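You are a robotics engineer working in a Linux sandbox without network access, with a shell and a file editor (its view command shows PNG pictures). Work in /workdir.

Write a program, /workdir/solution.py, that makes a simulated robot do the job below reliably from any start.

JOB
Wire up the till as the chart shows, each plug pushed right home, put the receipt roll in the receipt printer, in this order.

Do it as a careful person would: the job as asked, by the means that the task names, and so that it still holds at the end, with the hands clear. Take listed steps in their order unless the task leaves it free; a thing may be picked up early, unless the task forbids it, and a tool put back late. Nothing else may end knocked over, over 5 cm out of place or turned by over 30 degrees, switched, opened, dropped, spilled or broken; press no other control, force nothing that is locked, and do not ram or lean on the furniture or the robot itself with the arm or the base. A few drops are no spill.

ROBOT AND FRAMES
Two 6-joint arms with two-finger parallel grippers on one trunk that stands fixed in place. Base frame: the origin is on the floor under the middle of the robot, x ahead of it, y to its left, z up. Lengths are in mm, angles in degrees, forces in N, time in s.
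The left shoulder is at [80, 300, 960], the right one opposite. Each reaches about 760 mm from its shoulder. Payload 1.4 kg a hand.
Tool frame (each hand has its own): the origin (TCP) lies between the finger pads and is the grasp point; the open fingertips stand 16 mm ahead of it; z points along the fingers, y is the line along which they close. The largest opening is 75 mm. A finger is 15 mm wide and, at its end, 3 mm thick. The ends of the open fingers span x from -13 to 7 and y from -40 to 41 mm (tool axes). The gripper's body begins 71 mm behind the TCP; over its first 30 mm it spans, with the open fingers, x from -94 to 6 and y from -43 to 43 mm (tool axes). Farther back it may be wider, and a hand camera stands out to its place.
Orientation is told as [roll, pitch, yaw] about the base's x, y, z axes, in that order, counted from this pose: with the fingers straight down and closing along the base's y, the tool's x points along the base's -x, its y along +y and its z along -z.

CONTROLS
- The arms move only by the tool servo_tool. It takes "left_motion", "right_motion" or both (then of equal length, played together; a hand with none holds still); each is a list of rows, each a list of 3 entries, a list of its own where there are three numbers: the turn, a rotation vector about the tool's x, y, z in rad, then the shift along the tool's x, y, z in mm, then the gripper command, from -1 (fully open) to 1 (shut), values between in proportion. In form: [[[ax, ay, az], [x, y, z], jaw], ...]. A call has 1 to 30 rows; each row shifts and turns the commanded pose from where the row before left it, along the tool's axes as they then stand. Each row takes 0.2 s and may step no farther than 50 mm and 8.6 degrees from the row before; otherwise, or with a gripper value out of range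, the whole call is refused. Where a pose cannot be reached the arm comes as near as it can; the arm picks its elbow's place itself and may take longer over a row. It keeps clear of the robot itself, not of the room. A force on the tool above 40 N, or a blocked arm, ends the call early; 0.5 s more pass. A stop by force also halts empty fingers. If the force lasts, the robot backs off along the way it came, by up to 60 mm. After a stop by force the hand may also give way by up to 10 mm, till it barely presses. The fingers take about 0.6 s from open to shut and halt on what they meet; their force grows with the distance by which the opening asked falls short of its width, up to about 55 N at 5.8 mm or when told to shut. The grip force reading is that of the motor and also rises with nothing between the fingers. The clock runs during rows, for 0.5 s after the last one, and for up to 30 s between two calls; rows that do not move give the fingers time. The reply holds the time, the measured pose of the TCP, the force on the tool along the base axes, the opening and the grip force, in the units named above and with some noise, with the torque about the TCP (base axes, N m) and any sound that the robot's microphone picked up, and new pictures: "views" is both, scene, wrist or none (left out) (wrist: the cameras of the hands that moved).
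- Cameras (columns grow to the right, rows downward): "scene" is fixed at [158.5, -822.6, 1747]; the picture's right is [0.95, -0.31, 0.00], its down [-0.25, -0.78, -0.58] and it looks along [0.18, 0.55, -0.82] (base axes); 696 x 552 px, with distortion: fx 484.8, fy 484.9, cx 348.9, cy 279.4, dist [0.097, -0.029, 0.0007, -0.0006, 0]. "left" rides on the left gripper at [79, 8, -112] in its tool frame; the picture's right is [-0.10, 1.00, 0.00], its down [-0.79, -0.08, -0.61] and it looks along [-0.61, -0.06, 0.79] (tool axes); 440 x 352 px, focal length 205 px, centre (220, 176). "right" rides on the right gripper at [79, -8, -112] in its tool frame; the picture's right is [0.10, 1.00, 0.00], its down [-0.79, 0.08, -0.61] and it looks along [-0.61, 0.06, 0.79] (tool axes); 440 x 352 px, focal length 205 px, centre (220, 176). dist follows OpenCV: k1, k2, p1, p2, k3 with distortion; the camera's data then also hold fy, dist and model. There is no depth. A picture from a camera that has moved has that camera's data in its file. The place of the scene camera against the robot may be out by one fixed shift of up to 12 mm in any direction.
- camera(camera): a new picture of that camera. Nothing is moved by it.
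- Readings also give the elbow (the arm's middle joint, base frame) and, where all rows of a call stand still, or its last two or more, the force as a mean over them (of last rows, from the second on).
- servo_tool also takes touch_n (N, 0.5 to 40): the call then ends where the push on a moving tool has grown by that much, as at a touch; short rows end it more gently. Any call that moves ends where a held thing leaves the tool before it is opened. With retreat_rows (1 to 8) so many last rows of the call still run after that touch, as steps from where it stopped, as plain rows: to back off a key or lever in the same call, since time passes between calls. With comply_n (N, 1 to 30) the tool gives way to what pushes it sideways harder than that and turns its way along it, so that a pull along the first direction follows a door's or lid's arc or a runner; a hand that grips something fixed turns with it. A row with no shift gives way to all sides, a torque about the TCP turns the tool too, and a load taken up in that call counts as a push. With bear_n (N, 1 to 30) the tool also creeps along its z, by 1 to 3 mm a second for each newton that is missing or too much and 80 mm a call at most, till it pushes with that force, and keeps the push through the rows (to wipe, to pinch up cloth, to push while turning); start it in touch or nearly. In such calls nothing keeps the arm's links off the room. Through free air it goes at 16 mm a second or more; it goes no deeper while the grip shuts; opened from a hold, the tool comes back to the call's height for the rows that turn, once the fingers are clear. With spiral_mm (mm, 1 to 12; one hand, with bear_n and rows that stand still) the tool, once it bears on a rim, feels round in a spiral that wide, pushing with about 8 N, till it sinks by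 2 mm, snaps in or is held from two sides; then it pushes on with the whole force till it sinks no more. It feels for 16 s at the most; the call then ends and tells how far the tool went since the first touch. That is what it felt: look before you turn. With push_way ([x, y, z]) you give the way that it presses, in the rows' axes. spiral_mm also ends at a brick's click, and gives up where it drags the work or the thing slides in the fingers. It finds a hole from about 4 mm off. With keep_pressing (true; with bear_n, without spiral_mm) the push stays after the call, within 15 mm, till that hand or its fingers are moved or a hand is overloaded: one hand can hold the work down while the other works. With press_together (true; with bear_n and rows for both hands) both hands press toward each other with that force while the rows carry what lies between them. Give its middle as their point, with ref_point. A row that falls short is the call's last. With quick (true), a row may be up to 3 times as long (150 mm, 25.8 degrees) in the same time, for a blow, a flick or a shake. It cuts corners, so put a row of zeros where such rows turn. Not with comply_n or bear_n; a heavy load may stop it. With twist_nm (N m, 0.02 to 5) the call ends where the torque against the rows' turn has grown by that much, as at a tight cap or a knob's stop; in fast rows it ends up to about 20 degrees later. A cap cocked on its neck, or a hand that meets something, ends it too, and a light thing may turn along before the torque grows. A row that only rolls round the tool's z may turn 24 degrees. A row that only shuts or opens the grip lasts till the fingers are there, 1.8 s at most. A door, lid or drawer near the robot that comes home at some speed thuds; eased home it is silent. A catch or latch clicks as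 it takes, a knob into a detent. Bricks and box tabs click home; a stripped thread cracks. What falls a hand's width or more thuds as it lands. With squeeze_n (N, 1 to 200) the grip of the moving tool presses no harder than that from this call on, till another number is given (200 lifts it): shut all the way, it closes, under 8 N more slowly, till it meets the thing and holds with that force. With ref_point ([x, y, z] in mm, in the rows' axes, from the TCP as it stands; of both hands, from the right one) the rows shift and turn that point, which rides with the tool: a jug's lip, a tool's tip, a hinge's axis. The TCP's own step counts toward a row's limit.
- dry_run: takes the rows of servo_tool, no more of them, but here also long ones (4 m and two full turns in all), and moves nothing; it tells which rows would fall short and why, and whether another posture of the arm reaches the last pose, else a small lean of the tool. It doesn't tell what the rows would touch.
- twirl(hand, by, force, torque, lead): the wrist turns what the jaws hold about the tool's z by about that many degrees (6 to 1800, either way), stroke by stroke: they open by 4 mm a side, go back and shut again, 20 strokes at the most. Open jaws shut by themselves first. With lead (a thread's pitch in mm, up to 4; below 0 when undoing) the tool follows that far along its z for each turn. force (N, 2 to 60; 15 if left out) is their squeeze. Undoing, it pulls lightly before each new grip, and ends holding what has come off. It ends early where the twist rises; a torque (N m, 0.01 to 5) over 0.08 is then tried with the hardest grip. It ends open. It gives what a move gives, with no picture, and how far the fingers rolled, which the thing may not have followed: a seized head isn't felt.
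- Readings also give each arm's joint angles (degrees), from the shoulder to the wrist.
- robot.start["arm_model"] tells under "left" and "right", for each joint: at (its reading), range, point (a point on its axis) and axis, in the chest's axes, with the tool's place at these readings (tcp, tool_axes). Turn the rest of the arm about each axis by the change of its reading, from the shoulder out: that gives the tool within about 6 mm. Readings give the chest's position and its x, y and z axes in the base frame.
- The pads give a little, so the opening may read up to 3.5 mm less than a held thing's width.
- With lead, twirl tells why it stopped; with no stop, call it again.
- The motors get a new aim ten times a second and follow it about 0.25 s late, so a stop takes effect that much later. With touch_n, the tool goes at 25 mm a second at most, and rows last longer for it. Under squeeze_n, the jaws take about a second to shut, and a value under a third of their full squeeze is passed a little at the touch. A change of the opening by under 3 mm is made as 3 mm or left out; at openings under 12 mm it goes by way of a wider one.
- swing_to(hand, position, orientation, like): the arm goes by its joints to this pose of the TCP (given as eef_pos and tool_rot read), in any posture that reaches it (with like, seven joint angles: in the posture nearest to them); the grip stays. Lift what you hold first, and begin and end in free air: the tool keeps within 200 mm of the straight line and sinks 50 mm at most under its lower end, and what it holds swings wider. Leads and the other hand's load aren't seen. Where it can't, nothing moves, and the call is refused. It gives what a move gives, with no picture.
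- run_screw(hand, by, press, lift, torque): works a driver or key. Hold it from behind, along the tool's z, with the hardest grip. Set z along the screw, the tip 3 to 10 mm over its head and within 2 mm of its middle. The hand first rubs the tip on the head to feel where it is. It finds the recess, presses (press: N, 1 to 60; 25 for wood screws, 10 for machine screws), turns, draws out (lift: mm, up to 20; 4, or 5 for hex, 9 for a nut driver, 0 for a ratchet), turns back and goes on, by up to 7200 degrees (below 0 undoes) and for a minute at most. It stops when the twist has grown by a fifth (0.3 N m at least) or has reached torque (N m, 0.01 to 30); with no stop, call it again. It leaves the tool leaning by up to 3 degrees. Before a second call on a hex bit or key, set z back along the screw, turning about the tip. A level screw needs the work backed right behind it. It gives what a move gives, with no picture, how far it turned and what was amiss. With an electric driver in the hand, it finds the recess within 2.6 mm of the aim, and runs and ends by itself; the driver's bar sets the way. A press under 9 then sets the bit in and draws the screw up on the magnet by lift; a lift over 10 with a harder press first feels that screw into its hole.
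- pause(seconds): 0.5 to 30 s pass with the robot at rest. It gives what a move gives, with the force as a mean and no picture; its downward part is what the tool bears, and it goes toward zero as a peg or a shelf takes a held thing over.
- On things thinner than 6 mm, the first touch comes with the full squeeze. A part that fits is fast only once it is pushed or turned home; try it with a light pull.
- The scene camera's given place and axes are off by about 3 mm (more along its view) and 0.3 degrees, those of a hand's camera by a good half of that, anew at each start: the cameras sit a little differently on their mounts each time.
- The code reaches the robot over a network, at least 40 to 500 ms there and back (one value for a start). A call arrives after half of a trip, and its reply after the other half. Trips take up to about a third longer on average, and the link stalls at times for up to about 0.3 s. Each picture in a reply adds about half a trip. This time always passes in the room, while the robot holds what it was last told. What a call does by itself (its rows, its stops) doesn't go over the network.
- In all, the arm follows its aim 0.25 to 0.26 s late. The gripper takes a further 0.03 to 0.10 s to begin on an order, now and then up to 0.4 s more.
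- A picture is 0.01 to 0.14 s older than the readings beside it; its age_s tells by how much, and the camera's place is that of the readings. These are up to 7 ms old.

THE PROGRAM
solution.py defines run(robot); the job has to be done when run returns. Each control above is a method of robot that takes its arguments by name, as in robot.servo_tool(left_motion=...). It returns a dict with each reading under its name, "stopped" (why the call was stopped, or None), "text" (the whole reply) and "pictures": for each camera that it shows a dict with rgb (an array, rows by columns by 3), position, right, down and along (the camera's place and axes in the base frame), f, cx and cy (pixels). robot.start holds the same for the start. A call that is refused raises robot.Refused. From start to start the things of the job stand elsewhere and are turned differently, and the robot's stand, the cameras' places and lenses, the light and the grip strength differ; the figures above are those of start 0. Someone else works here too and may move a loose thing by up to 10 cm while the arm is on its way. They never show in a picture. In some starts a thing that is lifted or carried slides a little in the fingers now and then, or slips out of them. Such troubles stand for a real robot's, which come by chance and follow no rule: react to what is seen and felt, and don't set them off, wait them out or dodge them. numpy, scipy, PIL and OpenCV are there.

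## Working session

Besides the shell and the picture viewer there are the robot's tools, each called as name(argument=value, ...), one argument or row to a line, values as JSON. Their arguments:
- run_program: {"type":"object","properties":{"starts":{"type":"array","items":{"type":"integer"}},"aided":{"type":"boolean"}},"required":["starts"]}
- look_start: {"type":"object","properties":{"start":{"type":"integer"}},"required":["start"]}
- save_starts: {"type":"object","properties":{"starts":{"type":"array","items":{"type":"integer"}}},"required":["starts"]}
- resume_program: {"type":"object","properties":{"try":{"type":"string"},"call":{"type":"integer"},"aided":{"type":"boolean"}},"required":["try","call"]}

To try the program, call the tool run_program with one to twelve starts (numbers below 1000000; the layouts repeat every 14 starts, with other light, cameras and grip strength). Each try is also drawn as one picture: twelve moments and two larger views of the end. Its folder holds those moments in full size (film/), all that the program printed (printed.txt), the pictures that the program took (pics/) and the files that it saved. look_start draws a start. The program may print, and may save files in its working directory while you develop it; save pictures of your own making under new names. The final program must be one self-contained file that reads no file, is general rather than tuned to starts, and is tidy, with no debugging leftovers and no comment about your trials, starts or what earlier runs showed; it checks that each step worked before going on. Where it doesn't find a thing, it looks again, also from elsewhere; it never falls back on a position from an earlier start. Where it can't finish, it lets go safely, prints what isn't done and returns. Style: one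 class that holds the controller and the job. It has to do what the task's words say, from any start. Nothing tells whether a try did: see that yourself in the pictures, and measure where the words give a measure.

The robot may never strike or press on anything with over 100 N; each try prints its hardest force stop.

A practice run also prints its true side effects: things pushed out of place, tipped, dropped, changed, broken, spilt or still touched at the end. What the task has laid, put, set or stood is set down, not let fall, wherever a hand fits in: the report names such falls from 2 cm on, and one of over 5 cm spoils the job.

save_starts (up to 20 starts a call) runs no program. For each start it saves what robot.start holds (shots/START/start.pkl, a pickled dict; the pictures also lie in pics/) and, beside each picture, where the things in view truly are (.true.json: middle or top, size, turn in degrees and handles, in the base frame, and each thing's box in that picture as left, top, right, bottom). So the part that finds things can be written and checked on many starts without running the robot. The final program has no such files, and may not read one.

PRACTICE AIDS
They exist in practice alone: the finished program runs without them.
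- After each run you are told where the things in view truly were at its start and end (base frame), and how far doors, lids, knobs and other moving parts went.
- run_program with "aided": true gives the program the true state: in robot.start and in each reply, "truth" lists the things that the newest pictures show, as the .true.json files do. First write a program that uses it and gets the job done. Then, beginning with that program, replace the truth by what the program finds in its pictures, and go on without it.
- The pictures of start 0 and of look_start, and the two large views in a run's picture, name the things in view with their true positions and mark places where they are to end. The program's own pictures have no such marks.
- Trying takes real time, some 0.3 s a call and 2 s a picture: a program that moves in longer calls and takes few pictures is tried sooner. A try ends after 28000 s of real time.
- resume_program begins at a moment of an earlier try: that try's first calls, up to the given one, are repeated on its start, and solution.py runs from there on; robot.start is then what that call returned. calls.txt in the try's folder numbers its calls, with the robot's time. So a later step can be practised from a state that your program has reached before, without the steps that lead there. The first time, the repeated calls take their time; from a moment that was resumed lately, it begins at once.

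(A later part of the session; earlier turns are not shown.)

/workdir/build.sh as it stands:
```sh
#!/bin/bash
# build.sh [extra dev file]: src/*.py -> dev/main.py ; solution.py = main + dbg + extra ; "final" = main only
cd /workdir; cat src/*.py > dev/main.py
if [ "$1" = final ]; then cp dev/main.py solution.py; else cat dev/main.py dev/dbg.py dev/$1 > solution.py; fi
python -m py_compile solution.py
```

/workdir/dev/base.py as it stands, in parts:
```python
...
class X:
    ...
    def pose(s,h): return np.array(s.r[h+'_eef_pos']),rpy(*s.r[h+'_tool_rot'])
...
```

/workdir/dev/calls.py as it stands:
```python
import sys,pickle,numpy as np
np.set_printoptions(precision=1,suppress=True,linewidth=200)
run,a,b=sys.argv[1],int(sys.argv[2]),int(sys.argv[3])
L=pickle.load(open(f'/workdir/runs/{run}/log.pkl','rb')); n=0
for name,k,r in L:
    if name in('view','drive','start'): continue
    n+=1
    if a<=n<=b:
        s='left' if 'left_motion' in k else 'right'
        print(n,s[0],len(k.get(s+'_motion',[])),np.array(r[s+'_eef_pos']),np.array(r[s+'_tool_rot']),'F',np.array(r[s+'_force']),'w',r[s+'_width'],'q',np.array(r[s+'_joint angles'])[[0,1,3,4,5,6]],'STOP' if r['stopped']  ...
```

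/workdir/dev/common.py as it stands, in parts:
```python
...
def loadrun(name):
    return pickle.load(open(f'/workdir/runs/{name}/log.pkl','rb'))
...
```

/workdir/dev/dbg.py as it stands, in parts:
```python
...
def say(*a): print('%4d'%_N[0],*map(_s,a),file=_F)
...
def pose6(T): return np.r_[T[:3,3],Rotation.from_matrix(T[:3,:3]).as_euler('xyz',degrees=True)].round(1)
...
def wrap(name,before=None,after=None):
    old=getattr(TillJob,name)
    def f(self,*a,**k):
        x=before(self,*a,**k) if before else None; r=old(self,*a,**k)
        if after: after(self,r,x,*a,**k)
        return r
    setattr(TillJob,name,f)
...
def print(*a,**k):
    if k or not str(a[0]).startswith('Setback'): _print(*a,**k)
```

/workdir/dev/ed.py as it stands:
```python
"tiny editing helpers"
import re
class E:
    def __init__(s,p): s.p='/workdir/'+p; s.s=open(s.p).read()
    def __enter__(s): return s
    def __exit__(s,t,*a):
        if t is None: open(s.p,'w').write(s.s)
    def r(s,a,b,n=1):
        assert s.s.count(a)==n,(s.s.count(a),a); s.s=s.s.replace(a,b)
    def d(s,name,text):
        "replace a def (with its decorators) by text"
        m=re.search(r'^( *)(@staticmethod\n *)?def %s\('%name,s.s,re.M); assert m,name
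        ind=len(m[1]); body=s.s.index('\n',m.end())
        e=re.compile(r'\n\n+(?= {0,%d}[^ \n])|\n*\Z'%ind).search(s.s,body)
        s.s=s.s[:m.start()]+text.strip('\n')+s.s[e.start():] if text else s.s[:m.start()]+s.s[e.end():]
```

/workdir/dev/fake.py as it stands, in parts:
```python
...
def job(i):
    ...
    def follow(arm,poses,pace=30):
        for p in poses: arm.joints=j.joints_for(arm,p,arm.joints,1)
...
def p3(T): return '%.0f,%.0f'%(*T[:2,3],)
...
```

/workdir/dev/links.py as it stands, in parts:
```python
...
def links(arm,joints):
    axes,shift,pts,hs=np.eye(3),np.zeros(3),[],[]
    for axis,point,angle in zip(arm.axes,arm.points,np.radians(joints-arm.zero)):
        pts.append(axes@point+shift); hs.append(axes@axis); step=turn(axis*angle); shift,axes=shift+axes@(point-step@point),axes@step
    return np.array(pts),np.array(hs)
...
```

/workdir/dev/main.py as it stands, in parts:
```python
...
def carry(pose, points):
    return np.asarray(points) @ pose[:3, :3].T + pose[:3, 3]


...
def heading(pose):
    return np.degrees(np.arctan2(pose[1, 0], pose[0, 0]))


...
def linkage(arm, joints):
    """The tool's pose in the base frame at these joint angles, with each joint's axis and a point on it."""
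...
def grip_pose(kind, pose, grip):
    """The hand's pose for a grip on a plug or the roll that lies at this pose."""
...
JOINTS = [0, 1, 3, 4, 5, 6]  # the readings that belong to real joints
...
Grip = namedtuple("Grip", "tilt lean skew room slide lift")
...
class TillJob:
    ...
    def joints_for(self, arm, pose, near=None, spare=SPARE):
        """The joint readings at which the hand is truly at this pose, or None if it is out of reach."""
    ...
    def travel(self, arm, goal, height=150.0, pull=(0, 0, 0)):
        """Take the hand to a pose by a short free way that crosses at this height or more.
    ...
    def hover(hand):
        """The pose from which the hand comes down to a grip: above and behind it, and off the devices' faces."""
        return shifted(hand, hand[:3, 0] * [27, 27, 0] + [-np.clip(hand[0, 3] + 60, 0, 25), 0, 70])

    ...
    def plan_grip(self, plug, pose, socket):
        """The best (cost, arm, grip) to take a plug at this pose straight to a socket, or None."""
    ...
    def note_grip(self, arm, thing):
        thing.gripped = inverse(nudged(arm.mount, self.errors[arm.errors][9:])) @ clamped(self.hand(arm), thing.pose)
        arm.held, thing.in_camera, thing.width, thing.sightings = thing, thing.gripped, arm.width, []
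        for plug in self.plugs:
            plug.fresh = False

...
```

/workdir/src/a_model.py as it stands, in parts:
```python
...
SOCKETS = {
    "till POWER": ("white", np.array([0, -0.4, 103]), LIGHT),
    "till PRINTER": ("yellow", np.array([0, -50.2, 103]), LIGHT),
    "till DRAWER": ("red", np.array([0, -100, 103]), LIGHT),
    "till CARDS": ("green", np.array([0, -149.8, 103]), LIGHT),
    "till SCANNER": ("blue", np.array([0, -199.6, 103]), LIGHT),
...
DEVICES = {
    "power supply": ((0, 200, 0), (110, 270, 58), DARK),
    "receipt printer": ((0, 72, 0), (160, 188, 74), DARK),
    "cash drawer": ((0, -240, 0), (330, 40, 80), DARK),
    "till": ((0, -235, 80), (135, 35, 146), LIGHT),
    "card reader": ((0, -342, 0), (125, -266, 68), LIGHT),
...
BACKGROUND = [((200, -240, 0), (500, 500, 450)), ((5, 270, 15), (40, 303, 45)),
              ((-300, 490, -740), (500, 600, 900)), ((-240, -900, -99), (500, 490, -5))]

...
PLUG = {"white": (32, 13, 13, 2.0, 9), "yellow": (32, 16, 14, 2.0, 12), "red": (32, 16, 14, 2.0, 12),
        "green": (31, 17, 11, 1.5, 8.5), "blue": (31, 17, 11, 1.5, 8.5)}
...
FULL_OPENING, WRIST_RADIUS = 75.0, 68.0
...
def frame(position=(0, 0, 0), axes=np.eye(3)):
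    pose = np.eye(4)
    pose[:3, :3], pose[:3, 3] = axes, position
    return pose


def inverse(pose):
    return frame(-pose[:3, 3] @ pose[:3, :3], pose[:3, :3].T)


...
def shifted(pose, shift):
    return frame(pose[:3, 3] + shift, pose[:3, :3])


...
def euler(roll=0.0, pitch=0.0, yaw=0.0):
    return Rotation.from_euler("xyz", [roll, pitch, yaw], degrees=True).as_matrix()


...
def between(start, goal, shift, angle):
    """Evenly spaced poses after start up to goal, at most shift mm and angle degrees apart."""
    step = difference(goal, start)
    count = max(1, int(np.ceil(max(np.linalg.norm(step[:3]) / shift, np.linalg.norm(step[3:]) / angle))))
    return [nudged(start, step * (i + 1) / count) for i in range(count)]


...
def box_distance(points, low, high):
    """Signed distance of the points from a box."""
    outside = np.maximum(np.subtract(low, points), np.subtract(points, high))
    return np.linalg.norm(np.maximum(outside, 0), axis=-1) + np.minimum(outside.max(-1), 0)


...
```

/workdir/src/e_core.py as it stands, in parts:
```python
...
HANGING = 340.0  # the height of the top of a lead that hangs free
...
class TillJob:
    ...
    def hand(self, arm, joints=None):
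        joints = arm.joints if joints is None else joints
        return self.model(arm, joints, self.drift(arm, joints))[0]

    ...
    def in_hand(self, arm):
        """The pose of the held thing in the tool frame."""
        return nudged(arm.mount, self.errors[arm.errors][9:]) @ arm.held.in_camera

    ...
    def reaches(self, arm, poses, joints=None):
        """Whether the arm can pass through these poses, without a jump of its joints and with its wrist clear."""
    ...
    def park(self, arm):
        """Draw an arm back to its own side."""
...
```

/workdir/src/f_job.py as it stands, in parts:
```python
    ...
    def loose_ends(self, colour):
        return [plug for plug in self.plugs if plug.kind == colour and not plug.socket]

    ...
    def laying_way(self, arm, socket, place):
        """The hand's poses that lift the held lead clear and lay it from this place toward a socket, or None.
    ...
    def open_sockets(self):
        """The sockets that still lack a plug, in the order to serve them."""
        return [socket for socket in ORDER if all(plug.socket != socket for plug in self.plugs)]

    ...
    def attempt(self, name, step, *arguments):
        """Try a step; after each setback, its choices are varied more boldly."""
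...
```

View /workdir/pics/show.png

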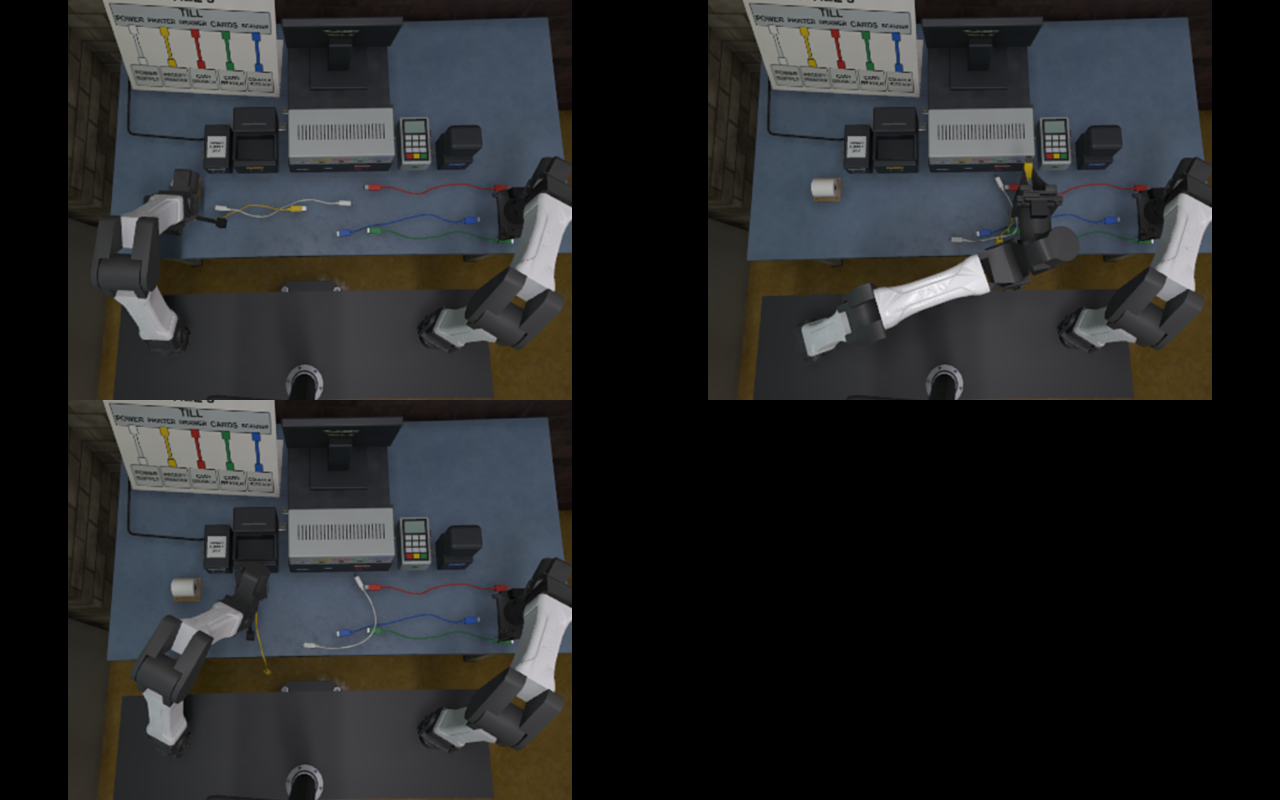

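```bash
cd /workdir && cat dev/common.py dev/fake.py; grep -l "meet the other" runs/*/dbg.txt; grep -h "meet the other" runs/*/dbg.txt | cut -c1-400 | head; python dev/calls.py 019_start104 118 124
```

```text
import cv2, numpy as np, pickle, json
from scipy.spatial.transform import Rotation as Rot
def load(i): return pickle.load(open(f'/workdir/shots/{i}/start.pkl','rb'))
def proj(p,P):
    P=np.asarray(P,float); d=P-p['position']
    z=d@p['along']; x=d@p['right']/z; y=d@p['down']/z
    if 'dist' in p:
        k1,k2,p1,p2,k3=p['dist'][:5]; r=x*x+y*y; g=1+k1*r+k2*r*r+k3*r**3
        x,y=x*g+2*p1*x*y+p2*(r+2*x*x), y*g+p1*(r+2*y*y)+2*p2*x*y
    return np.stack([p['cx']+p['f']*x,p['cy']+p.get('fy',p['f'])*y],-1)
def ortho(p,z,xr=(200,900),yr=(-750,700),s=1.0):
    X,Y=np.meshgrid(np.arange(xr[1],xr[0],-s),np.arange(yr[1],yr[0],-s),indexing='ij')
    uv=proj(p,np.stack([X,Y,np.full_like(X,z)],-1).astype(float)).astype(np.float32)
    return cv2.remap(p['rgb'],uv[...,0],uv[...,1],cv2.INTER_CUBIC)
def save(n,im): cv2.imwrite(f'/workdir/pics/{n}.png',np.ascontiguousarray(im[...,::-1]) if im.ndim==3 else im)
def grid(ims,n):
    ims=list(ims)
    while len(ims)%n: ims.append(np.zeros_like(ims[0]))
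    return np.vstack([np.hstack(ims[i:i+n]) for i in range(0,len(ims),n)])
def truth(i):
    T={}
    for c in ['scene','left','right']:
        for t in json.load(open(f'/workdir/shots/{i}/pics/000_{c}.true.json'))['things']: T[(t['name'],tuple(t['centre']))]=t
    return list(T.values())
def station(i):
    "pose of frame with roll at (-50,+325)"
    t=[t for t in truth(i%14) if t['name']=='receipt roll'][0]
    R=Rot.from_euler('z',t['yaw'],degrees=True).as_matrix()
    return np.array([*t['centre'][:2],740.])-R@[-50,325,0],R
def sortho(p,st,z,xr=(-300,450),yr=(-650,500),s=1.0):
    X,Y=np.meshgrid(np.arange(xr[1],xr[0],-s),np.arange(yr[1],yr[0],-s),indexing='ij')
    uv=proj(p,np.stack([X,Y,np.full_like(X,z)],-1).astype(float)@st[1].T+st[0]).astype(np.float32)
    return cv2.remap(p['rgb'],uv[...,0],uv[...,1],cv2.INTER_CUBIC)
def face(p,st,x=0,yr=(-430,290),zr=(-10,150),s=0.5):
    Z,Y=np.meshgrid(np.arange(zr[1],zr[0],-s),np.arange(yr[1],yr[0],-s),indexing='ij')
    uv=proj(p,np.stack([np.full_like(Y,x),Y,Z],-1).astype(float)@st[1].T+st[0]).astype(np.float32)
    return cv2.remap(p['rgb'],uv[...,0],uv[...,1],cv2.INTER_CUBIC)
def loadrun(name):
    return pickle.load(open(f'/workdir/runs/{name}/log.pkl','rb'))
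def true_station(i):
    o,S=station(i); T=np.eye(4); T[:3,:3]=S; T[:3,3]=o+S@[-4.2,0,0]; return T
np.set_printoptions(precision=2,suppress=True,linewidth=200)
def views(name):
    "logged views: dict n -> (info, picture)"
    L=loadrun(name); out={}; last=None
    for nm,k,r in L:
        if nm=='camera': last=r['pictures'][k['camera']]
        if nm=='view': out[k['n']]=(k,r['pictures'].get(k['arm'],last))
    return out
def crop(im,box=(150,100,290,200),z=3,gain=1.0,text=None):
    c=cv2.resize(np.clip(im[box[1]:box[3],box[0]:box[2]]*gain,0,255).astype(np.uint8),None,fx=z,fy=z,interpolation=cv2.INTER_CUBIC)
    if text is not None: cv2.putText(c,str(text),(3,14),0,.5,(255,255,0),1)
    return c
"planning check without the simulator: true plug poses, nominal arms"
from t3 import *; import sys
def job(i):
    s=load(i); j=TillJob(SimpleNamespace(start=s)); j.rough=j.till=true_station(i)
    j.plugs=[SimpleNamespace(kind=c,pose=p,socket=None,share=1,fresh=True) for c,p in tplugs(i)]
    j.roll=SimpleNamespace(kind='roll',pose=frame((-45.8,325.3,29)))
    def follow(arm,poses,pace=30):
        for p in poses: arm.joints=j.joints_for(arm,p,arm.joints,1)
    j.follow=follow; j.drive=lambda *a,**k:True; j.review=lambda p:False
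    for a in j.arms: a.ready=True; a.opening=a.width=3; j.park(a)
    return j
def g4(g): return ('(t%g l%g k%g r%g s%g u%g)'%tuple(g)).replace('t43 ','').replace('l0 ','').replace('l-0 ','').replace('k0 ','').replace('r22 ','').replace('s-3 ','').replace('u0','').replace('()','')
def p3(T): return '%.0f,%.0f'%(*T[:2,3],)
if __name__=='__main__':
  for i in map(int,sys.argv[1:]):
    j=job(i); t=time.time(); out=[]
    def pick(arm,plug,grip,**k):
        j.turn_to(arm); h=grip_pose(plug.kind,plug.pose,grip); j.travel(arm,j.hover(h),130); j.follow(arm,[h]); arm.width=15; j.note_grip(arm,plug); out.append(arm.name[0]+g4(grip))
    def plug_in(arm,so):
        p=arm.held; j.travel(arm,j.seating(arm,so,-40,(0,5)),max(SOCKETS[so][1][2]+25,95),j.slack_pull(arm)); p.socket=so; p.pose=seated(so,9); arm.held=None
        e=j.loose_ends(p.kind); out.append(('>'+p3(e[0].pose) if e else '|') if so.startswith('till') or e else 'NOLAY')
    def lay_down(arm,places,roll): arm.held.pose=places[0]; arm.held=None; out.append('SHIFT'); j.follow(arm,[shifted(j.hand(arm),[0,0,50])])
    j.pick,j.plug_in,j.lay_down=pick,plug_in,lay_down
    for so in ORDER:
        try:
            for _ in range(3):
                if so in j.open_sockets() and j.loose_ends(SOCKETS[so][0]): j.work_on(so)
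        except Setback as e:
            out.append('FAIL %s %s'%(so,e))
            for a in j.arms: a.held=None
    print(i,round(time.time()-t),*out)
runs/019_start104/dbg.txt
 121 !! ['left hand out of reach, approached as far as the arm can: row 2 (row 2: the arm would meet the other arm; short by 3.0 mm and 0.0 degrees)']
 123 !! ['left hand out of reach, approached as far as the arm can: row 2 (row 2: the arm would meet the other arm; short by 22.0 mm and 2.0 degrees)']
118 l 11 [404.8 149.8 755.6] [ -0.4 -43.2  20. ] F [0.  0.2 5.8] w 38.4 q [ 33.5  30.6 132.2 -12.2 123.1  44.4] 
119 l 6 [405.  150.6 755.1] [ -0.3 -43.6  20.3] F [-1.4  1.7  6.6] w 15.1 q [ 33.6  30.7 132.3 -12.5 123.7  44.6] 
120 l 30 [ 347.6 -157.3 1129.5] [-14.3 -83.5  14.3] F [ 0.2  8.6 -3.5] w 15.1 q [ 74.4  30.6  65.9  15.6 163.1  22.8] 
121 l 5 [ 340.6 -203.  1131.9] [-20.6 -83.5  20.6] F [-0.8 10.8 -5.4] w 15.1 q [ 76.5  45.3  40.3  28.8 165.1  26. ] 
122 r 0 [ 292.2 -463.9  938.9] [-3.3 -1.5  6.5] F [-3.6  2.7 -1.3] w 2.2 q [-29.    8.  105.2  63.7  91.8 -35.5] 
123 l 17 [ 340.4 -199.6 1125. ] [-16.9 -82.7  17.3] F [-0.9 10.6 -5.2] w 15.1 q [ 76.4  45.3  40.5  32.1 165.   29.2] 
124 r 0 [ 292.3 -463.9  939. ] [-3.3 -1.5  6.5] F [-2.5  2.4 -1.3] w 2.2 q [-29.    8.  105.2  63.7  91.8 -35.5] 
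```

```bash
cd /workdir && cat > dev/meet.py <<'E'
import sys,glob; sys.path.insert(0,'/workdir/dev')
from main import *
from common import loadrun
def chain(arm,q):
    tool,_,p=linkage(arm,q); c=np.vstack([p[1:5],carry(tool,[(-43,0,-100)])])
    return np.vstack([np.linspace(a,b,8) for a,b in zip(c,c[1:])])
for run in sorted(glob.glob('runs/01[679]*')):
    L=loadrun(run[5:]); j=TillJob(SimpleNamespace(start=L[0][2])); n=0; D=[]
    for nm,k,r in L:
        if nm in('view','drive','start'): continue
        n+=1
        if nm=='camera': continue
        a,b=(chain(arm,np.array(r[arm.name+'_joint angles'])[JOINTS]) for arm in j.arms)
        d=np.linalg.norm(a[:,None]-b,axis=2); D.append((round(d.min()),n,np.unravel_index(d.argmin(),d.shape),'meet' in r['text']))
    print(run[5:],[(d,n,int(i[0]),int(i[1]),m) for d,n,i,m in sorted(D)[:2]])
print(linkage(j.arms[0],j.arms[0].zero)[2], j.arms[0].zero)
E
OMP_NUM_THREADS=1 python dev/meet.py
```

```text
016_start0 [(208, 49, 23, 11, False), (209, 48, 23, 11, False)]
016_start2 [(221, 31, 23, 7, False), (326, 122, 23, 7, False)]
016_start3 [(222, 33, 23, 7, False), (332, 113, 23, 7, False)]
016_start4 [(283, 3, 30, 31, False), (284, 4, 30, 31, False)]
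016_start5 [(149, 244, 31, 23, False), (149, 245, 31, 23, False)]
017_start101 [(227, 33, 23, 7, False), (227, 34, 23, 7, False)]
017_start104 [(219, 51, 31, 23, False), (219, 52, 31, 23, False)]
017_start105 [(186, 33, 23, 9, False), (186, 34, 23, 9, False)]
017_start106 [(293, 82, 23, 7, False), (293, 83, 23, 7, False)]
017_start108 [(210, 31, 23, 10, False), (210, 32, 23, 10, False)]
017_start109 [(273, 31, 23, 9, False), (273, 32, 23, 9, False)]
017_start110 [(272, 94, 23, 5, False), (272, 95, 23, 5, False)]
017_start111 [(250, 37, 30, 23, False), (251, 38, 31, 23, False)]
019_start101 [(180, 33, 23, 7, False), (181, 34, 23, 7, False)]
019_start104 [(134, 121, 23, 7, True), (134, 122, 23, 7, False)]
019_start108 [(211, 31, 23, 10, False), (211, 32, 23, 10, False)]
019_start109 [(160, 61, 7, 23, False), (160, 62, 7, 23, False)]
019_start110 [(166, 68, 9, 23, False), (167, 67, 9, 23, False)]
019_start111 [(202, 62, 13, 23, False), (203, 61, 13, 23, False)]
019_start112 [(182, 80, 15, 23, False), (183, 79, 15, 23, False)]
019_start113 [(135, 45, 23, 7, False), (135, 46, 23, 7, False)]
019_start114 [(187, 32, 23, 7, False), (187, 33, 23, 7, False)]
019_start116 [(197, 62, 15, 23, False), (198, 61, 15, 23, False)]
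[[  60.1  300.   919. ]
 [  80.1  299.8  959.9]
 [ 199.2  298.9 1195.5]
 [ 440.6  297.  1122.5]
 [ 480.4  296.7 1048.7]
 [ 441.1  297.3 1013.2]] [ 0.45 26.81 93.78 59.16 90.49 -0.66]
```

```bash
cd /workdir && python - <<'E'
import sys; sys.path.insert(0,'dev')
from ed import E
with E('src/a_model.py') as e:
    e.r('''def forward(arm, joints):''','''def skeleton(arm, joints):
    """Points along an arm's links from its shoulder to its hand, in the base frame."""
    tool, _, points = linkage(arm, joints)
    corners = np.vstack([points[1:5], carry(tool, (-43, 0, -100))])
    return np.linspace(corners[:-1], corners[1:], 8).transpose(1, 0, 2).reshape(-1, 3)


def forward(arm, joints):''')
    e.r('''FULL_OPENING, WRIST_RADIUS = 75.0, 68.0''','''FULL_OPENING, WRIST_RADIUS = 75.0, 68.0
ARMS_APART = 160.0  # the least distance between the middle lines of the two arms''')
    e.r('''place + [depth - PLUG[colour][0] / 2 - PLUG[colour][4], *offset])


''','''place + [depth - PLUG[colour][0] / 2 - PLUG[colour][4], *offset])

''')
    e.r('''(0, high + 35, 105)])
''','''(0, high + 35, 105)])


''')
with E('src/e_core.py') as e:
    e.r('''        """Whether the arm can pass through these poses, without a jump of its joints and with its wrist clear."""
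        lows, highs = np.transpose([box[:2] for box in DEVICES.values()], (1, 0, 2))
''','''        """Whether the arm can pass through these poses, without a jump of its joints and with its links clear."""
        lows, highs = np.transpose([box[:2] for box in DEVICES.values()], (1, 0, 2))
        other = self.other(arm)
        resting = skeleton(other, other.rest)
''')
    e.r('''            tool, _, points = linkage(arm, joints)
            if box_distance(carry(pose @ inverse(tool), points[3:5])[:, None], lows, highs).min() < WRIST_RADIUS:
                return False
''','''            links = skeleton(arm, joints)
            if (box_distance(carry(inverse(self.till), links[16:24:7])[:, None], lows, highs).min() < WRIST_RADIUS
                    or np.linalg.norm(links[:, None] - resting, axis=2).min() < ARMS_APART):
                return False
''')
    e.r('''        other = self.arms[arm is self.arms[0]]
        bodies''','''        other = self.other(arm)
        bodies''')
    e.r('''        self.park(self.arms[arm is self.arms[0]])''','''        self.park(self.other(arm))''')
    e.r('''    # ------------------------------------------------------------ where the hands truly are
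''','''    def other(self, arm):
        return self.arms[arm is self.arms[0]]

    # ------------------------------------------------------------ where the hands truly are
''')
    e.r('for out in (460, 380, 320, 260):','for out in (580, 460, 380, 320, 260):')
E
grep -n "links\[16" src/e_core.py; sed -n '/def reaches/,/return True/p' src/e_core.py
```

```text
327:            if (box_distance(carry(inverse(self.till), links[16:24:7])[:, None], lows, highs).min() < WRIST_RADIUS
    def reaches(self, arm, poses, joints=None):
        """Whether the arm can pass through these poses, without a jump of its joints and with its links clear."""
        lows, highs = np.transpose([box[:2] for box in DEVICES.values()], (1, 0, 2))
        other = self.other(arm)
        resting = skeleton(other, other.rest)
        for pose in poses:
            before, joints = joints, self.joints_for(arm, pose, joints)
            if joints is None or (before is not None and np.abs(joints - before).max() > 30):
                return False
            links = skeleton(arm, joints)
            if (box_distance(carry(inverse(self.till), links[16:24:7])[:, None], lows, highs).min() < WRIST_RADIUS
                    or np.linalg.norm(links[:, None] - resting, axis=2).min() < ARMS_APART):
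                return False
        return True
```

```bash
cd /workdir && python - <<'E'
import sys; sys.path.insert(0,'dev')
from ed import E
with E('src/a_model.py') as e:
    e.d('skeleton','''def skeleton(arm, joints):
    """The tool's pose, and points along the upper arm, the forearm, the wrist and the hand, in the base frame."""
    tool, _, points = linkage(arm, joints)
    corners = np.vstack([points[1:5], carry(tool, (-43, 0, -100))])
    return tool, np.linspace(corners[:-1], corners[1:], 8, axis=1)
''')
with E('src/e_core.py') as e:
    e.r('resting = skeleton(other, other.rest)','resting = skeleton(other, other.rest)[1].reshape(-1, 1, 1, 3)')
    e.r('''            links = skeleton(arm, joints)
            if (box_distance(carry(inverse(self.till), links[16:24:7])[:, None], lows, highs).min() < WRIST_RADIUS
                    or np.linalg.norm(links[:, None] - resting, axis=2).min() < ARMS_APART):
''','''            tool, links = skeleton(arm, joints)
            if (box_distance(carry(pose @ inverse(tool), links[2])[:, None], lows, highs).min() < WRIST_RADIUS
                    or np.linalg.norm(links - resting, axis=-1).min() < ARMS_APART):
''')
E
cat dev/ed.py; ./build.sh none.py; cd dev; OMP_NUM_THREADS=1 timeout 500 python fake.py 0 1 2 3 4 5 6 7 8 9 10 11 12 13 2>&1 | cut -c1-250
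```

```text
"tiny editing helpers"
import re
class E:
    def __init__(s,p): s.p='/workdir/'+p; s.s=open(s.p).read()
    def __enter__(s): return s
    def __exit__(s,t,*a):
        if t is None: open(s.p,'w').write(s.s)
    def r(s,a,b,n=1):
        assert s.s.count(a)==n,(s.s.count(a),a); s.s=s.s.replace(a,b)
    def d(s,name,text):
        "replace a def (with its decorators) by text"
        m=re.search(r'^( *)(@staticmethod\n *)?def %s\('%name,s.s,re.M); assert m,name
        ind=len(m[1]); body=s.s.index('\n',m.end())
        e=re.compile(r'\n\n+(?= {0,%d}[^ \n])|\n*\Z'%ind).search(s.s,body)
        s.s=s.s[:m.start()]+text.strip('\n')+s.s[e.start():] if text else s.s[:m.start()]+s.s[e.end():]
Traceback (most recent call last):
  File "/workdir/dev/fake.py", line 16, in <module>
    j=job(i); t=time.time(); out=[]
  File "/workdir/dev/fake.py", line 10, in job
    for a in j.arms: a.ready=True; a.opening=a.width=3; j.park(a)
                                                        ~~~~~~^^^
  File "/workdir/dev/main.py", line 1093, in park
    self.travel(arm, pose, 170)
    ~~~~~~~~~~~^^^^^^^^^^^^^^^^
  File "/workdir/dev/main.py", line 1078, in travel
    raise Setback("there is no free way")
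main.Setback: there is no free way
```

```bash
cd /workdir && sed -i 's/((-300, 490, -740), (500, 600, 900))/((-300, 490, -740), (500, 900, 900))/' src/a_model.py && ./build.sh none.py; cd dev; (OMP_NUM_THREADS=1 timeout 550 python fake.py 0 1 2 3 4 5 6 2>&1 | cut -c1-250) & (OMP_NUM_THREADS=1 timeout 550 python fake.py 7 8 9 10 11 12 13 2>&1 | cut -c1-250); wait
```

```text
0 39 l(t35 l18 s0 ) SHIFT l >-175,309 r(t48.5 ) | l(k-12 s1 ) >-175,6 l(k12 ) | r(t48.5 s-7 ) >-135,-411 r | r >-135,-556 r | r(t0 l18 r12 s0 ) SHIFT r(k12 s-7 ) >-155,-655 r |
1 40 l >-175,-49 l(t48.5 s-7 ) | l >-175,6 l(k12 ) | r(t48.5 k12 s-7 ) >-135,-411 r | r >-135,-556 r | r(t20 l10 s0 ) SHIFT r(k12 s-7 ) >-135,-666 r |
2 22 l(k-12 s1 ) >-135,-121 l | l >-175,6 l(k12 ) | r(t20 l-18 s0 ) SHIFT r(t48.5 k-12 s-7 ) >-135,-411 r | r >-135,-556 r | r(k12 s-7 ) >-135,-666 r |
3 23 l(k-12 ) >-135,-121 l | l(k-12 ) >-175,6 l(k12 ) | r(t35 l-18 s0 ) SHIFT r(t48.5 k-12 s-7 ) >-135,-411 r | r >-135,-556 r | r(k12 s-7 ) >-135,-666 r |
4 25 l(t35 s-7 ) >-155,370 l | l >-175,6 l(k12 ) | r(t35 l-18 s0 ) SHIFT r(t48.5 s-7 ) >-135,-411 r | r >-135,-556 r | r(s-7 ) >-135,-666 r |
5 68 l >-175,-49 l(t48.5 ) | r(k-12 ) NOLAY FAIL cash drawer there is no free way FAIL till DRAWER there is no free way FAIL card reader there is no free way r >-135,-401 r(k12 s-7 ) >-135,-164 r |
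6 39 l(t35 l10 s0 ) SHIFT l(k12 ) >-175,-99 l | l(t20 k180 r12 s0 ) SHIFT l(t35 k-12 r12 ) >-175,6 l(k12 ) | r(t48.5 k-12 s-7 ) >-135,-411 r | r >-135,-556 r | r(s-7 ) >-135,-666 r |
7 42 l(k-12 ) >-175,-49 l(t48.5 ) | l >-175,6 l(k12 ) | r(t20 l-10 s0 ) SHIFT r(t48.5 k-12 s-7 ) >-135,-411 r | r >-135,-556 r | r(k12 s-7 ) >-135,-666 r |
8 20 l >-135,-121 l | l >-175,6 l(k12 ) | r(t20 l18 s0 ) SHIFT r(t48.5 k12 s-7 ) >-135,-411 r | r >-135,-556 r | r(s-7 ) >-135,-666 r |
9 148 l(t35 ) >-135,-121 l | l(s-7 ) >-175,6 l | l(t48.5 k12 s-7 ) NOLAY l NOLAY FAIL scanner no blue plug is within reach
10 21 l(k-12 ) >-155,370 l | l(k-12 ) >-175,6 l(k12 ) | r(t48.5 k-12 s-7 ) >-135,-411 r | r >-135,-556 r(k12 ) | r(s-7 ) >-135,-666 r |
11 21 l >-135,-121 l | l(k-12 ) >-175,6 l(k12 ) | r(t48.5 k12 s-7 ) >-135,-411 r | r >-135,-556 r | r(t20 l10 s0 ) SHIFT r(s-7 ) >-135,-666 r |
12 20 l(t35 k-12 ) >-135,-121 l | l(k-12 ) >-175,6 l(k12 ) | r(t48.5 s-7 ) >-135,-411 r | r >-135,-556 r | r(t0 s0 ) SHIFT r(k12 s-7 ) >-135,-666 r |
13 51 l(t0 l-10 r12 s0 ) SHIFT r NOLAY l >-135,-16 l | r(t48.5 k-12 s-7 ) >-175,69 r(t35 ) | r >-135,-556 r | r(s-7 ) >-135,-666 r |
```

```bash
cd /workdir/dev && cat > t6.py <<'E'
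from fake import *
for i in range(14):
    j=job(i); print(i,j.till[:3,3].round(),round(heading(j.till)),[(forward(a,a.rest)[0][:3,3].round().tolist(),a.parked,skeleton(a,a.rest)[1][1,0].round().tolist()) for a in j.arms])
E
OMP_NUM_THREADS=1 python t6.py
```

```text
0 [ 546. -100.  740.] 0 [([280.0, 320.0, 940.0], True, [76.0, 301.0, 1224.0]), ([280.0, -580.0, 940.0], True, [151.0, -397.0, 1198.0])]
1 [ 496. -100.  740.] 0 [([280.0, 320.0, 940.0], True, [76.0, 301.0, 1224.0]), ([280.0, -580.0, 940.0], True, [151.0, -397.0, 1199.0])]
2 [496.   0. 740.] 0 [([280.0, 380.0, 940.0], True, [86.0, 308.0, 1224.0]), ([280.0, -580.0, 940.0], True, [151.0, -397.0, 1199.0])]
3 [496.   0. 740.] 0 [([280.0, 380.0, 940.0], True, [86.0, 308.0, 1224.0]), ([280.0, -580.0, 940.0], True, [151.0, -397.0, 1198.0])]
4 [546. -50. 740.] 0 [([280.0, 320.0, 940.0], True, [76.0, 301.0, 1224.0]), ([280.0, -580.0, 940.0], True, [151.0, -397.0, 1198.0])]
5 [ 496. -100.  740.] 0 [([280.0, 320.0, 940.0], True, [76.0, 301.0, 1224.0]), ([280.0, -580.0, 940.0], True, [151.0, -397.0, 1199.0])]
6 [496. -50. 740.] 0 [([280.0, 320.0, 940.0], True, [76.0, 301.0, 1224.0]), ([280.0, -580.0, 940.0], True, [151.0, -397.0, 1198.0])]
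7 [ 496. -100.  740.] 0 [([280.0, 320.0, 940.0], True, [76.0, 301.0, 1224.0]), ([280.0, -580.0, 940.0], True, [151.0, -397.0, 1198.0])]
8 [496.   0. 740.] 0 [([280.0, 380.0, 940.0], True, [86.0, 308.0, 1224.0]), ([280.0, -580.0, 940.0], True, [151.0, -397.0, 1199.0])]
9 [421. 422. 740.] 45 [([280.0, 580.0, 940.0], True, [151.0, 397.0, 1198.0]), ([280.0, -580.0, 940.0], True, [151.0, -397.0, 1198.0])]
10 [546. -50. 740.] 0 [([280.0, 320.0, 940.0], True, [76.0, 301.0, 1224.0]), ([280.0, -580.0, 940.0], True, [151.0, -397.0, 1198.0])]
11 [496.  50. 740.] 0 [([280.0, 460.0, 940.0], True, [111.0, 331.0, 1221.0]), ([280.0, -580.0, 940.0], True, [151.0, -397.0, 1199.0])]
12 [496.  50. 740.] 0 [([280.0, 460.0, 940.0], True, [111.0, 331.0, 1221.0]), ([280.0, -580.0, 940.0], True, [151.0, -397.0, 1198.0])]
13 [496. -50. 740.] 0 [([280.0, 320.0, 940.0], True, [76.0, 301.0, 1224.0]), ([280.0, -580.0, 940.0], True, [151.0, -397.0, 1198.0])]
```

```bash
cd /workdir && python - <<'E'
import sys; sys.path.insert(0,'dev')
from ed import E
with E('src/a_model.py') as e:
    e.r('''ARMS_APART = 160.0  # the least distance between the middle lines of the two arms''','''ARMS_APART = 140.0  # the least distance between the middle lines of the two arms''')
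with E('src/e_core.py') as e:
    e.r('def reaches(self, arm, poses, joints=None):','def reaches(self, arm, poses, joints=None, margin=25.0):')
    e.r('.min() < ARMS_APART)','.min() < ARMS_APART + margin)')
    e.r('self.reaches(arm, way, arm.joints):\n                rated','self.reaches(arm, way, arm.joints, 0):\n                rated')
    e.r('''HANGING = 340.0  # the height of the top of a lead that hangs free''','''HANGING = 340.0  # the height of the top of a lead whose other end just clears the table''')
with E('src/f_job.py') as e:
    e.d('laying_way','''    def laying_way(self, arm, socket, place):
        """The hand's poses that lift the held lead clear and lay it from this place toward a socket, or None.

        A plug that could come to rest on its narrow side is toppled over its broad one, then dragged into line."""
        def holding(x, y, z, yaw, pitch):
            return frame((x, y, z), euler(0, pitch, yaw)) @ frame((72, 0, 0)) @ inverse(self.in_hand(arm))

        hand, (x, y), side = self.hand(arm), place[:2, 3], np.sign(heading(place))
        end, (_, width, height, _, _) = SOCKETS[socket][1][1] + side * 25, PLUG[arm.held.kind]
        for above, yaw, pitch, share in product((35, 10), -side * np.array([45, 20, 0]), (-20, -40), (0, 1)):
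            if height < width < 1.3 * height:
                foot = np.array([max(x, -150), y + side * 55])
                stops = [(*foot, HANGING + above), (*foot, HANGING), (*foot + euler(yaw=yaw)[:2, 0] * 60, 280),
                         (x + 20, y + 0.27 * (end - y), 235)]
            else:
                stops = [(x, y + side * 20, HANGING + above), (x, y + side * 20, HANGING), (x, y + 0.27 * (end - y), 250)]
            hands = [shifted(hand, [-10, 0, 100]),
                     holding(np.clip(hand[0, 3], -170, -130), min(hand[1, 3], 290), HANGING + above, share * yaw, pitch),
                     *(holding(*stop, yaw, pitch) for stop in stops),
                     holding(x, y + 0.65 * (end - y), 165, yaw, pitch / 2), holding(x / 2 - 75, end, 100, yaw, 0)]
            way = [pose for a, b in zip([hand] + hands, hands) for pose in between(a, b, 40, 8)]
            if all(self.reaches(arm, [pose]) for pose in hands[2:0:-1]) and self.reaches(arm, way, arm.joints):
                clearances = self.clearances(arm, way, arm.width)
                if clearances[:3].min() > -2 and clearances[3:].min() > 12:
                    return hands
''')
with E('dev/dbg.py') as e:
    e.r("'left joints','right joints'","'left joints','right joints','head'")
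    e.r("wrap('laying_way',None,lambda s,r,x,arm,so,place:r and say('LAY',p3(place),round(heading(r[3]@s.in_hand(arm)))))",
        "wrap('laying_way',None,lambda s,r,x,arm,so,place:r and say('LAY',p3(place),pose6(r[2]@s.in_hand(arm)).round().astype(int).tolist()[2:]))")
with E('dev/fake.py') as e:
    e.r("j.pick,j.plug_in","lw=j.laying_way\n    def laying_way(arm,so,pl):\n        r=lw(arm,so,pl)\n        if r: P=r[2]@j.in_hand(arm); out.append('[z%.0f y%.0f]'%(P[2,3],heading(P)))\n        return r\n    j.laying_way=laying_way\n    j.pick,j.plug_in")
E
./build.sh none.py; cd dev; (OMP_NUM_THREADS=1 timeout 550 python fake.py 0 1 2 3 4 5 6 2>&1 | cut -c1-250) & (OMP_NUM_THREADS=1 timeout 550 python fake.py 7 8 10 11 12 13 2>&1 | cut -c1-250); wait
```

```text
7 48 l(k-12 ) [z400 y-20] >-175,309 r(t48.5 ) | l [z421 y-0] >-175,6 l(k12 ) | r(t20 l-10 s0 ) SHIFT r(t48.5 k-12 s-7 ) [z400 y20] >-135,-411 r | r [z421 y0] >-135,-556 r | r(k12 s-7 ) [z396 y0] >-135,-666 r |
8 20 l [z396 y-0] >-135,-121 l | l [z400 y-0] >-175,6 l(k12 ) | r(t20 l18 s0 ) SHIFT r(t48.5 k12 s-7 ) [z400 y20] >-135,-411 r | r [z400 y20] >-135,-556 r | r(s-7 ) [z421 y-0] >-135,-666 r |
10 23 l(k-12 ) [z400 y-0] >-155,370 l | l(k-12 ) [z421 y20] >-175,6 l(k12 ) | r(t48.5 k-12 s-7 ) [z400 y20] >-135,-411 r | r [z421 y20] >-135,-556 r(k12 ) | r(s-7 ) [z421 y0] >-135,-666 r |
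11 21 l [z421 y0] >-135,-121 l | l(k-12 ) [z400 y20] >-175,6 l(k12 ) | r(t48.5 k12 s-7 ) [z400 y45] >-135,-411 r | r [z400 y20] >-135,-556 r | r(t20 l10 s0 ) SHIFT r(s-7 ) [z421 y20] >-135,-666 r |
12 21 l(t35 k-12 ) [z421 y0] >-135,-121 l | l(k-12 ) [z400 y20] >-175,6 l(k12 ) | r(t48.5 s-7 ) [z400 y45] >-135,-411 r | r [z400 y20] >-135,-556 r | r(t0 s0 ) SHIFT r(k12 s-7 ) [z421 y20] >-135,-666 r |
13 27 l(t0 l-10 r12 s0 ) SHIFT r [z421 y45] >-135,-121 l | l [z400 y0] >-175,6 l(k12 ) | r(t48.5 k-12 s-7 ) [z400 y20] >-135,-411 r | r [z421 y20] >-135,-556 r | r(s-7 ) [z421 y-0] >-135,-666 r |
0 40 l(t35 l18 s0 ) SHIFT l [z421 y-20] >-175,309 r(t48.5 ) | l(k-12 s1 ) [z421 y0] >-175,6 l(k12 ) | r(t48.5 s-7 ) [z400 y20] >-135,-411 r | r [z421 y20] >-135,-556 r | r(t0 l18 r12 s0 ) SHIFT r(k12 s-7 ) [z396 y0] >-155,-655 r |
1 47 l [z400 y-20] >-175,309 r(t48.5 ) | l [z421 y0] >-175,6 l(k12 ) | r(t48.5 k12 s-7 ) [z400 y20] >-135,-411 r | r [z400 y-0] >-135,-556 r | r(t20 l10 s0 ) SHIFT r(k12 s-7 ) [z396 y-0] >-135,-666 r |
2 22 l(k-12 s1 ) [z396 y0] >-135,-121 l | l [z400 y-0] >-175,6 l(k12 ) | r(t20 l-18 s0 ) SHIFT r(t48.5 k-12 s-7 ) [z400 y20] >-135,-411 r | r [z400 y20] >-135,-556 r | r(k12 s-7 ) [z421 y0] >-135,-666 r |
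3 21 l(k-12 ) [z396 y-0] >-135,-121 l | l(k-12 ) [z400 y-0] >-175,6 l(k12 ) | r(t35 l-18 s0 ) SHIFT r(t48.5 k-12 s-7 ) [z400 y20] >-135,-411 r | r [z400 y20] >-135,-556 r | r(k12 s-7 ) [z421 y-0] >-135,-666 r |
4 27 l(t35 s-7 ) [z400 y0] >-155,370 l | l [z421 y20] >-175,6 l(k12 ) | r(t35 l-18 s0 ) SHIFT r(t48.5 s-7 ) [z400 y20] >-135,-411 r | r [z421 y20] >-135,-556 r | r(s-7 ) [z421 y-0] >-135,-666 r |
5 74 l [z400 y-20] >-175,309 r(t48.5 ) | r(k-12 ) NOLAY r(t48.5 k12 s-7 ) [z400 y20] >-135,-411 r | r [z400 y-0] >-135,-556 r | r(k12 s-7 ) [z396 y0] >-135,-666 r |
6 39 l(t35 l10 s0 ) SHIFT l(k12 ) [z396 y0] >-155,370 l(k-12 ) | l(t20 k180 r12 s0 ) SHIFT l(t35 k-12 r12 ) [z421 y0] >-175,6 l(k12 ) | r(t48.5 k-12 s-7 ) [z400 y20] >-135,-411 r | r [z421 y20] >-135,-556 r | r(s-7 ) [z421 y0] >-135,-666 r |
```

```bash
cd /workdir/dev && cat > t7.py <<'E'
from fake import *
j=job(5)
print([(p.kind,p3(p.pose),round(heading(p.pose))) for p in j.plugs])
w=[p for p in j.plugs if p.kind=='white']
for p in w: 
    r=j.plan_grip(p,p.pose,'power supply'); print(p3(p.pose),r and (r[0],r[1].name,r[2]))
arm=j.arms[1]; p=min(w,key=lambda p:p.pose[1,3]); grip=Grip(43,0,-12,22,-3,0)
h=grip_pose(p.kind,p.pose,grip); j.travel(arm,j.hover(h),130); j.follow(arm,[h]); arm.width=15; j.note_grip(arm,p)
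def holding(x, y, z, yaw, pitch): return frame((x, y, z), euler(0, pitch, yaw)) @ frame((72, 0, 0)) @ inverse(j.in_hand(arm))
for a in [(-130,-100,375,0,-20),(-175,-14,375,45,-20),(-175,-14,340,45,-20),(-175,60,250,45,-20),(-175,140,165,45,-10),(-162,210,100,45,0),(-162,210,100,20,0),(-162,210,100,0,0)]:
    P=holding(*a); print(a,j.joints_for(arm,P),j.reaches(arm,[P]),j.reaches(arm,[P],None,-100),j.clearances(arm,[P],12))
E
OMP_NUM_THREADS=1 python t7.py
```

```text
[('white', '-178,-68', -89), ('white', '-185,282', 91), ('yellow', '-58,13', -80), ('yellow', '-117,359', 100), ('red', '-96,-134', 99), ('red', '-42,-480', -84), ('green', '-200,-134', 94), ('green', '-174,-484', -86), ('blue', '-31,-151', 80), ('blue', '-95,-496', -101)]
-178,-68 (np.float64(12.558329525712244), 'left', Grip(tilt=43, lean=np.float64(0.0), skew=0, room=22, slide=-3, lift=0))
-185,282 (np.float64(17.291662859045577), 'right', Grip(tilt=43, lean=np.float64(0.0), skew=0, room=22, slide=-3, lift=0))Traceback (most recent call last):
  File "/workdir/dev/t7.py", line 8, in <module>
    h=grip_pose(p.kind,p.pose,grip); j.travel(arm,j.hover(h),130); j.follow(arm,[h]); arm.width=15; j.note_grip(arm,p)
                                     ~~~~~~~~^^^^^^^^^^^^^^^^^^^^
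  File "/workdir/dev/main.py", line 1078, in travel
    raise Setback("there is no free way")
main.Setback: there is no free way
```

```bash
cd /workdir && python - <<'E'
import sys; sys.path.insert(0,'dev')
from ed import E
with E('src/f_job.py') as e:
    e.r("(-20, -40), (0, 1)):","(-20, -40), (0, 0.5, 1)):")
    e.r('''            hands = [shifted(hand, [-10, 0, 100]),
                     holding(np.clip(hand[0, 3], -170, -130), min(hand[1, 3], 290), HANGING + above, share * yaw, pitch),
''','''            lifting = min(hand[1, 3] + share * (y - hand[1, 3]) / 2, 290)
            hands = [shifted(hand, [-10, 0, 100]),
                     holding(np.clip(hand[0, 3], -170, -130), lifting, HANGING + above, share * yaw, pitch),
''')
E
cat > dev/lay2.py <<'E'
def _truth(s,kind,tag):
    T=inverse(s.till)
    for t in s.robot._r.camera(camera='scene')['truth']:
        if t.get('name','').startswith(kind+' plug'): say('TRUTH',tag,kind,carry(T,t['centre']).round(),'yaw',t['yaw'],'tilt',t['tilt'],'low',t['foot_top_z'][0]-740)
wrap('drive',None,lambda s,r,x,arm,aims,still=0,**k:(say('TOP',pose6(s.hand(arm)@s.in_hand(arm))),_truth(s,arm.held.kind,'hang')) if still==12 else 0)
def experiment(j):
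    j.attempt("till", j.find_till)
    j.attempt("search", j.search, lambda: len(j.plugs) == len(SOCKETS))
    for so in ("receipt printer","cash drawer"):
        while so in j.open_sockets() and j.setbacks[so]<4:
            j.setbacks[so]+=.1; j.attempt(so,j.work_on,so)
        e=j.loose_ends(SOCKETS[so][0])
        if e: j.attempt('x',j.look_at,e[0].pose[:3,3])
        _truth(j,SOCKETS[so][0],'end')
    for a in j.arms: j.attempt('park',j.park,a)
E
./build.sh lay2.py; cd dev; OMP_NUM_THREADS=1 timeout 550 python fake.py 5
```

```text
5 42 l [z400 y-20] >-175,309 r(t48.5 ) | r(k-12 ) [z400 y45] >-175,6 l(k12 ) | r(t48.5 k12 s-7 ) [z400 y20] >-135,-411 r | r [z400 y-0] >-135,-556 r | r(k12 s-7 ) [z396 y0] >-135,-666 r |
```

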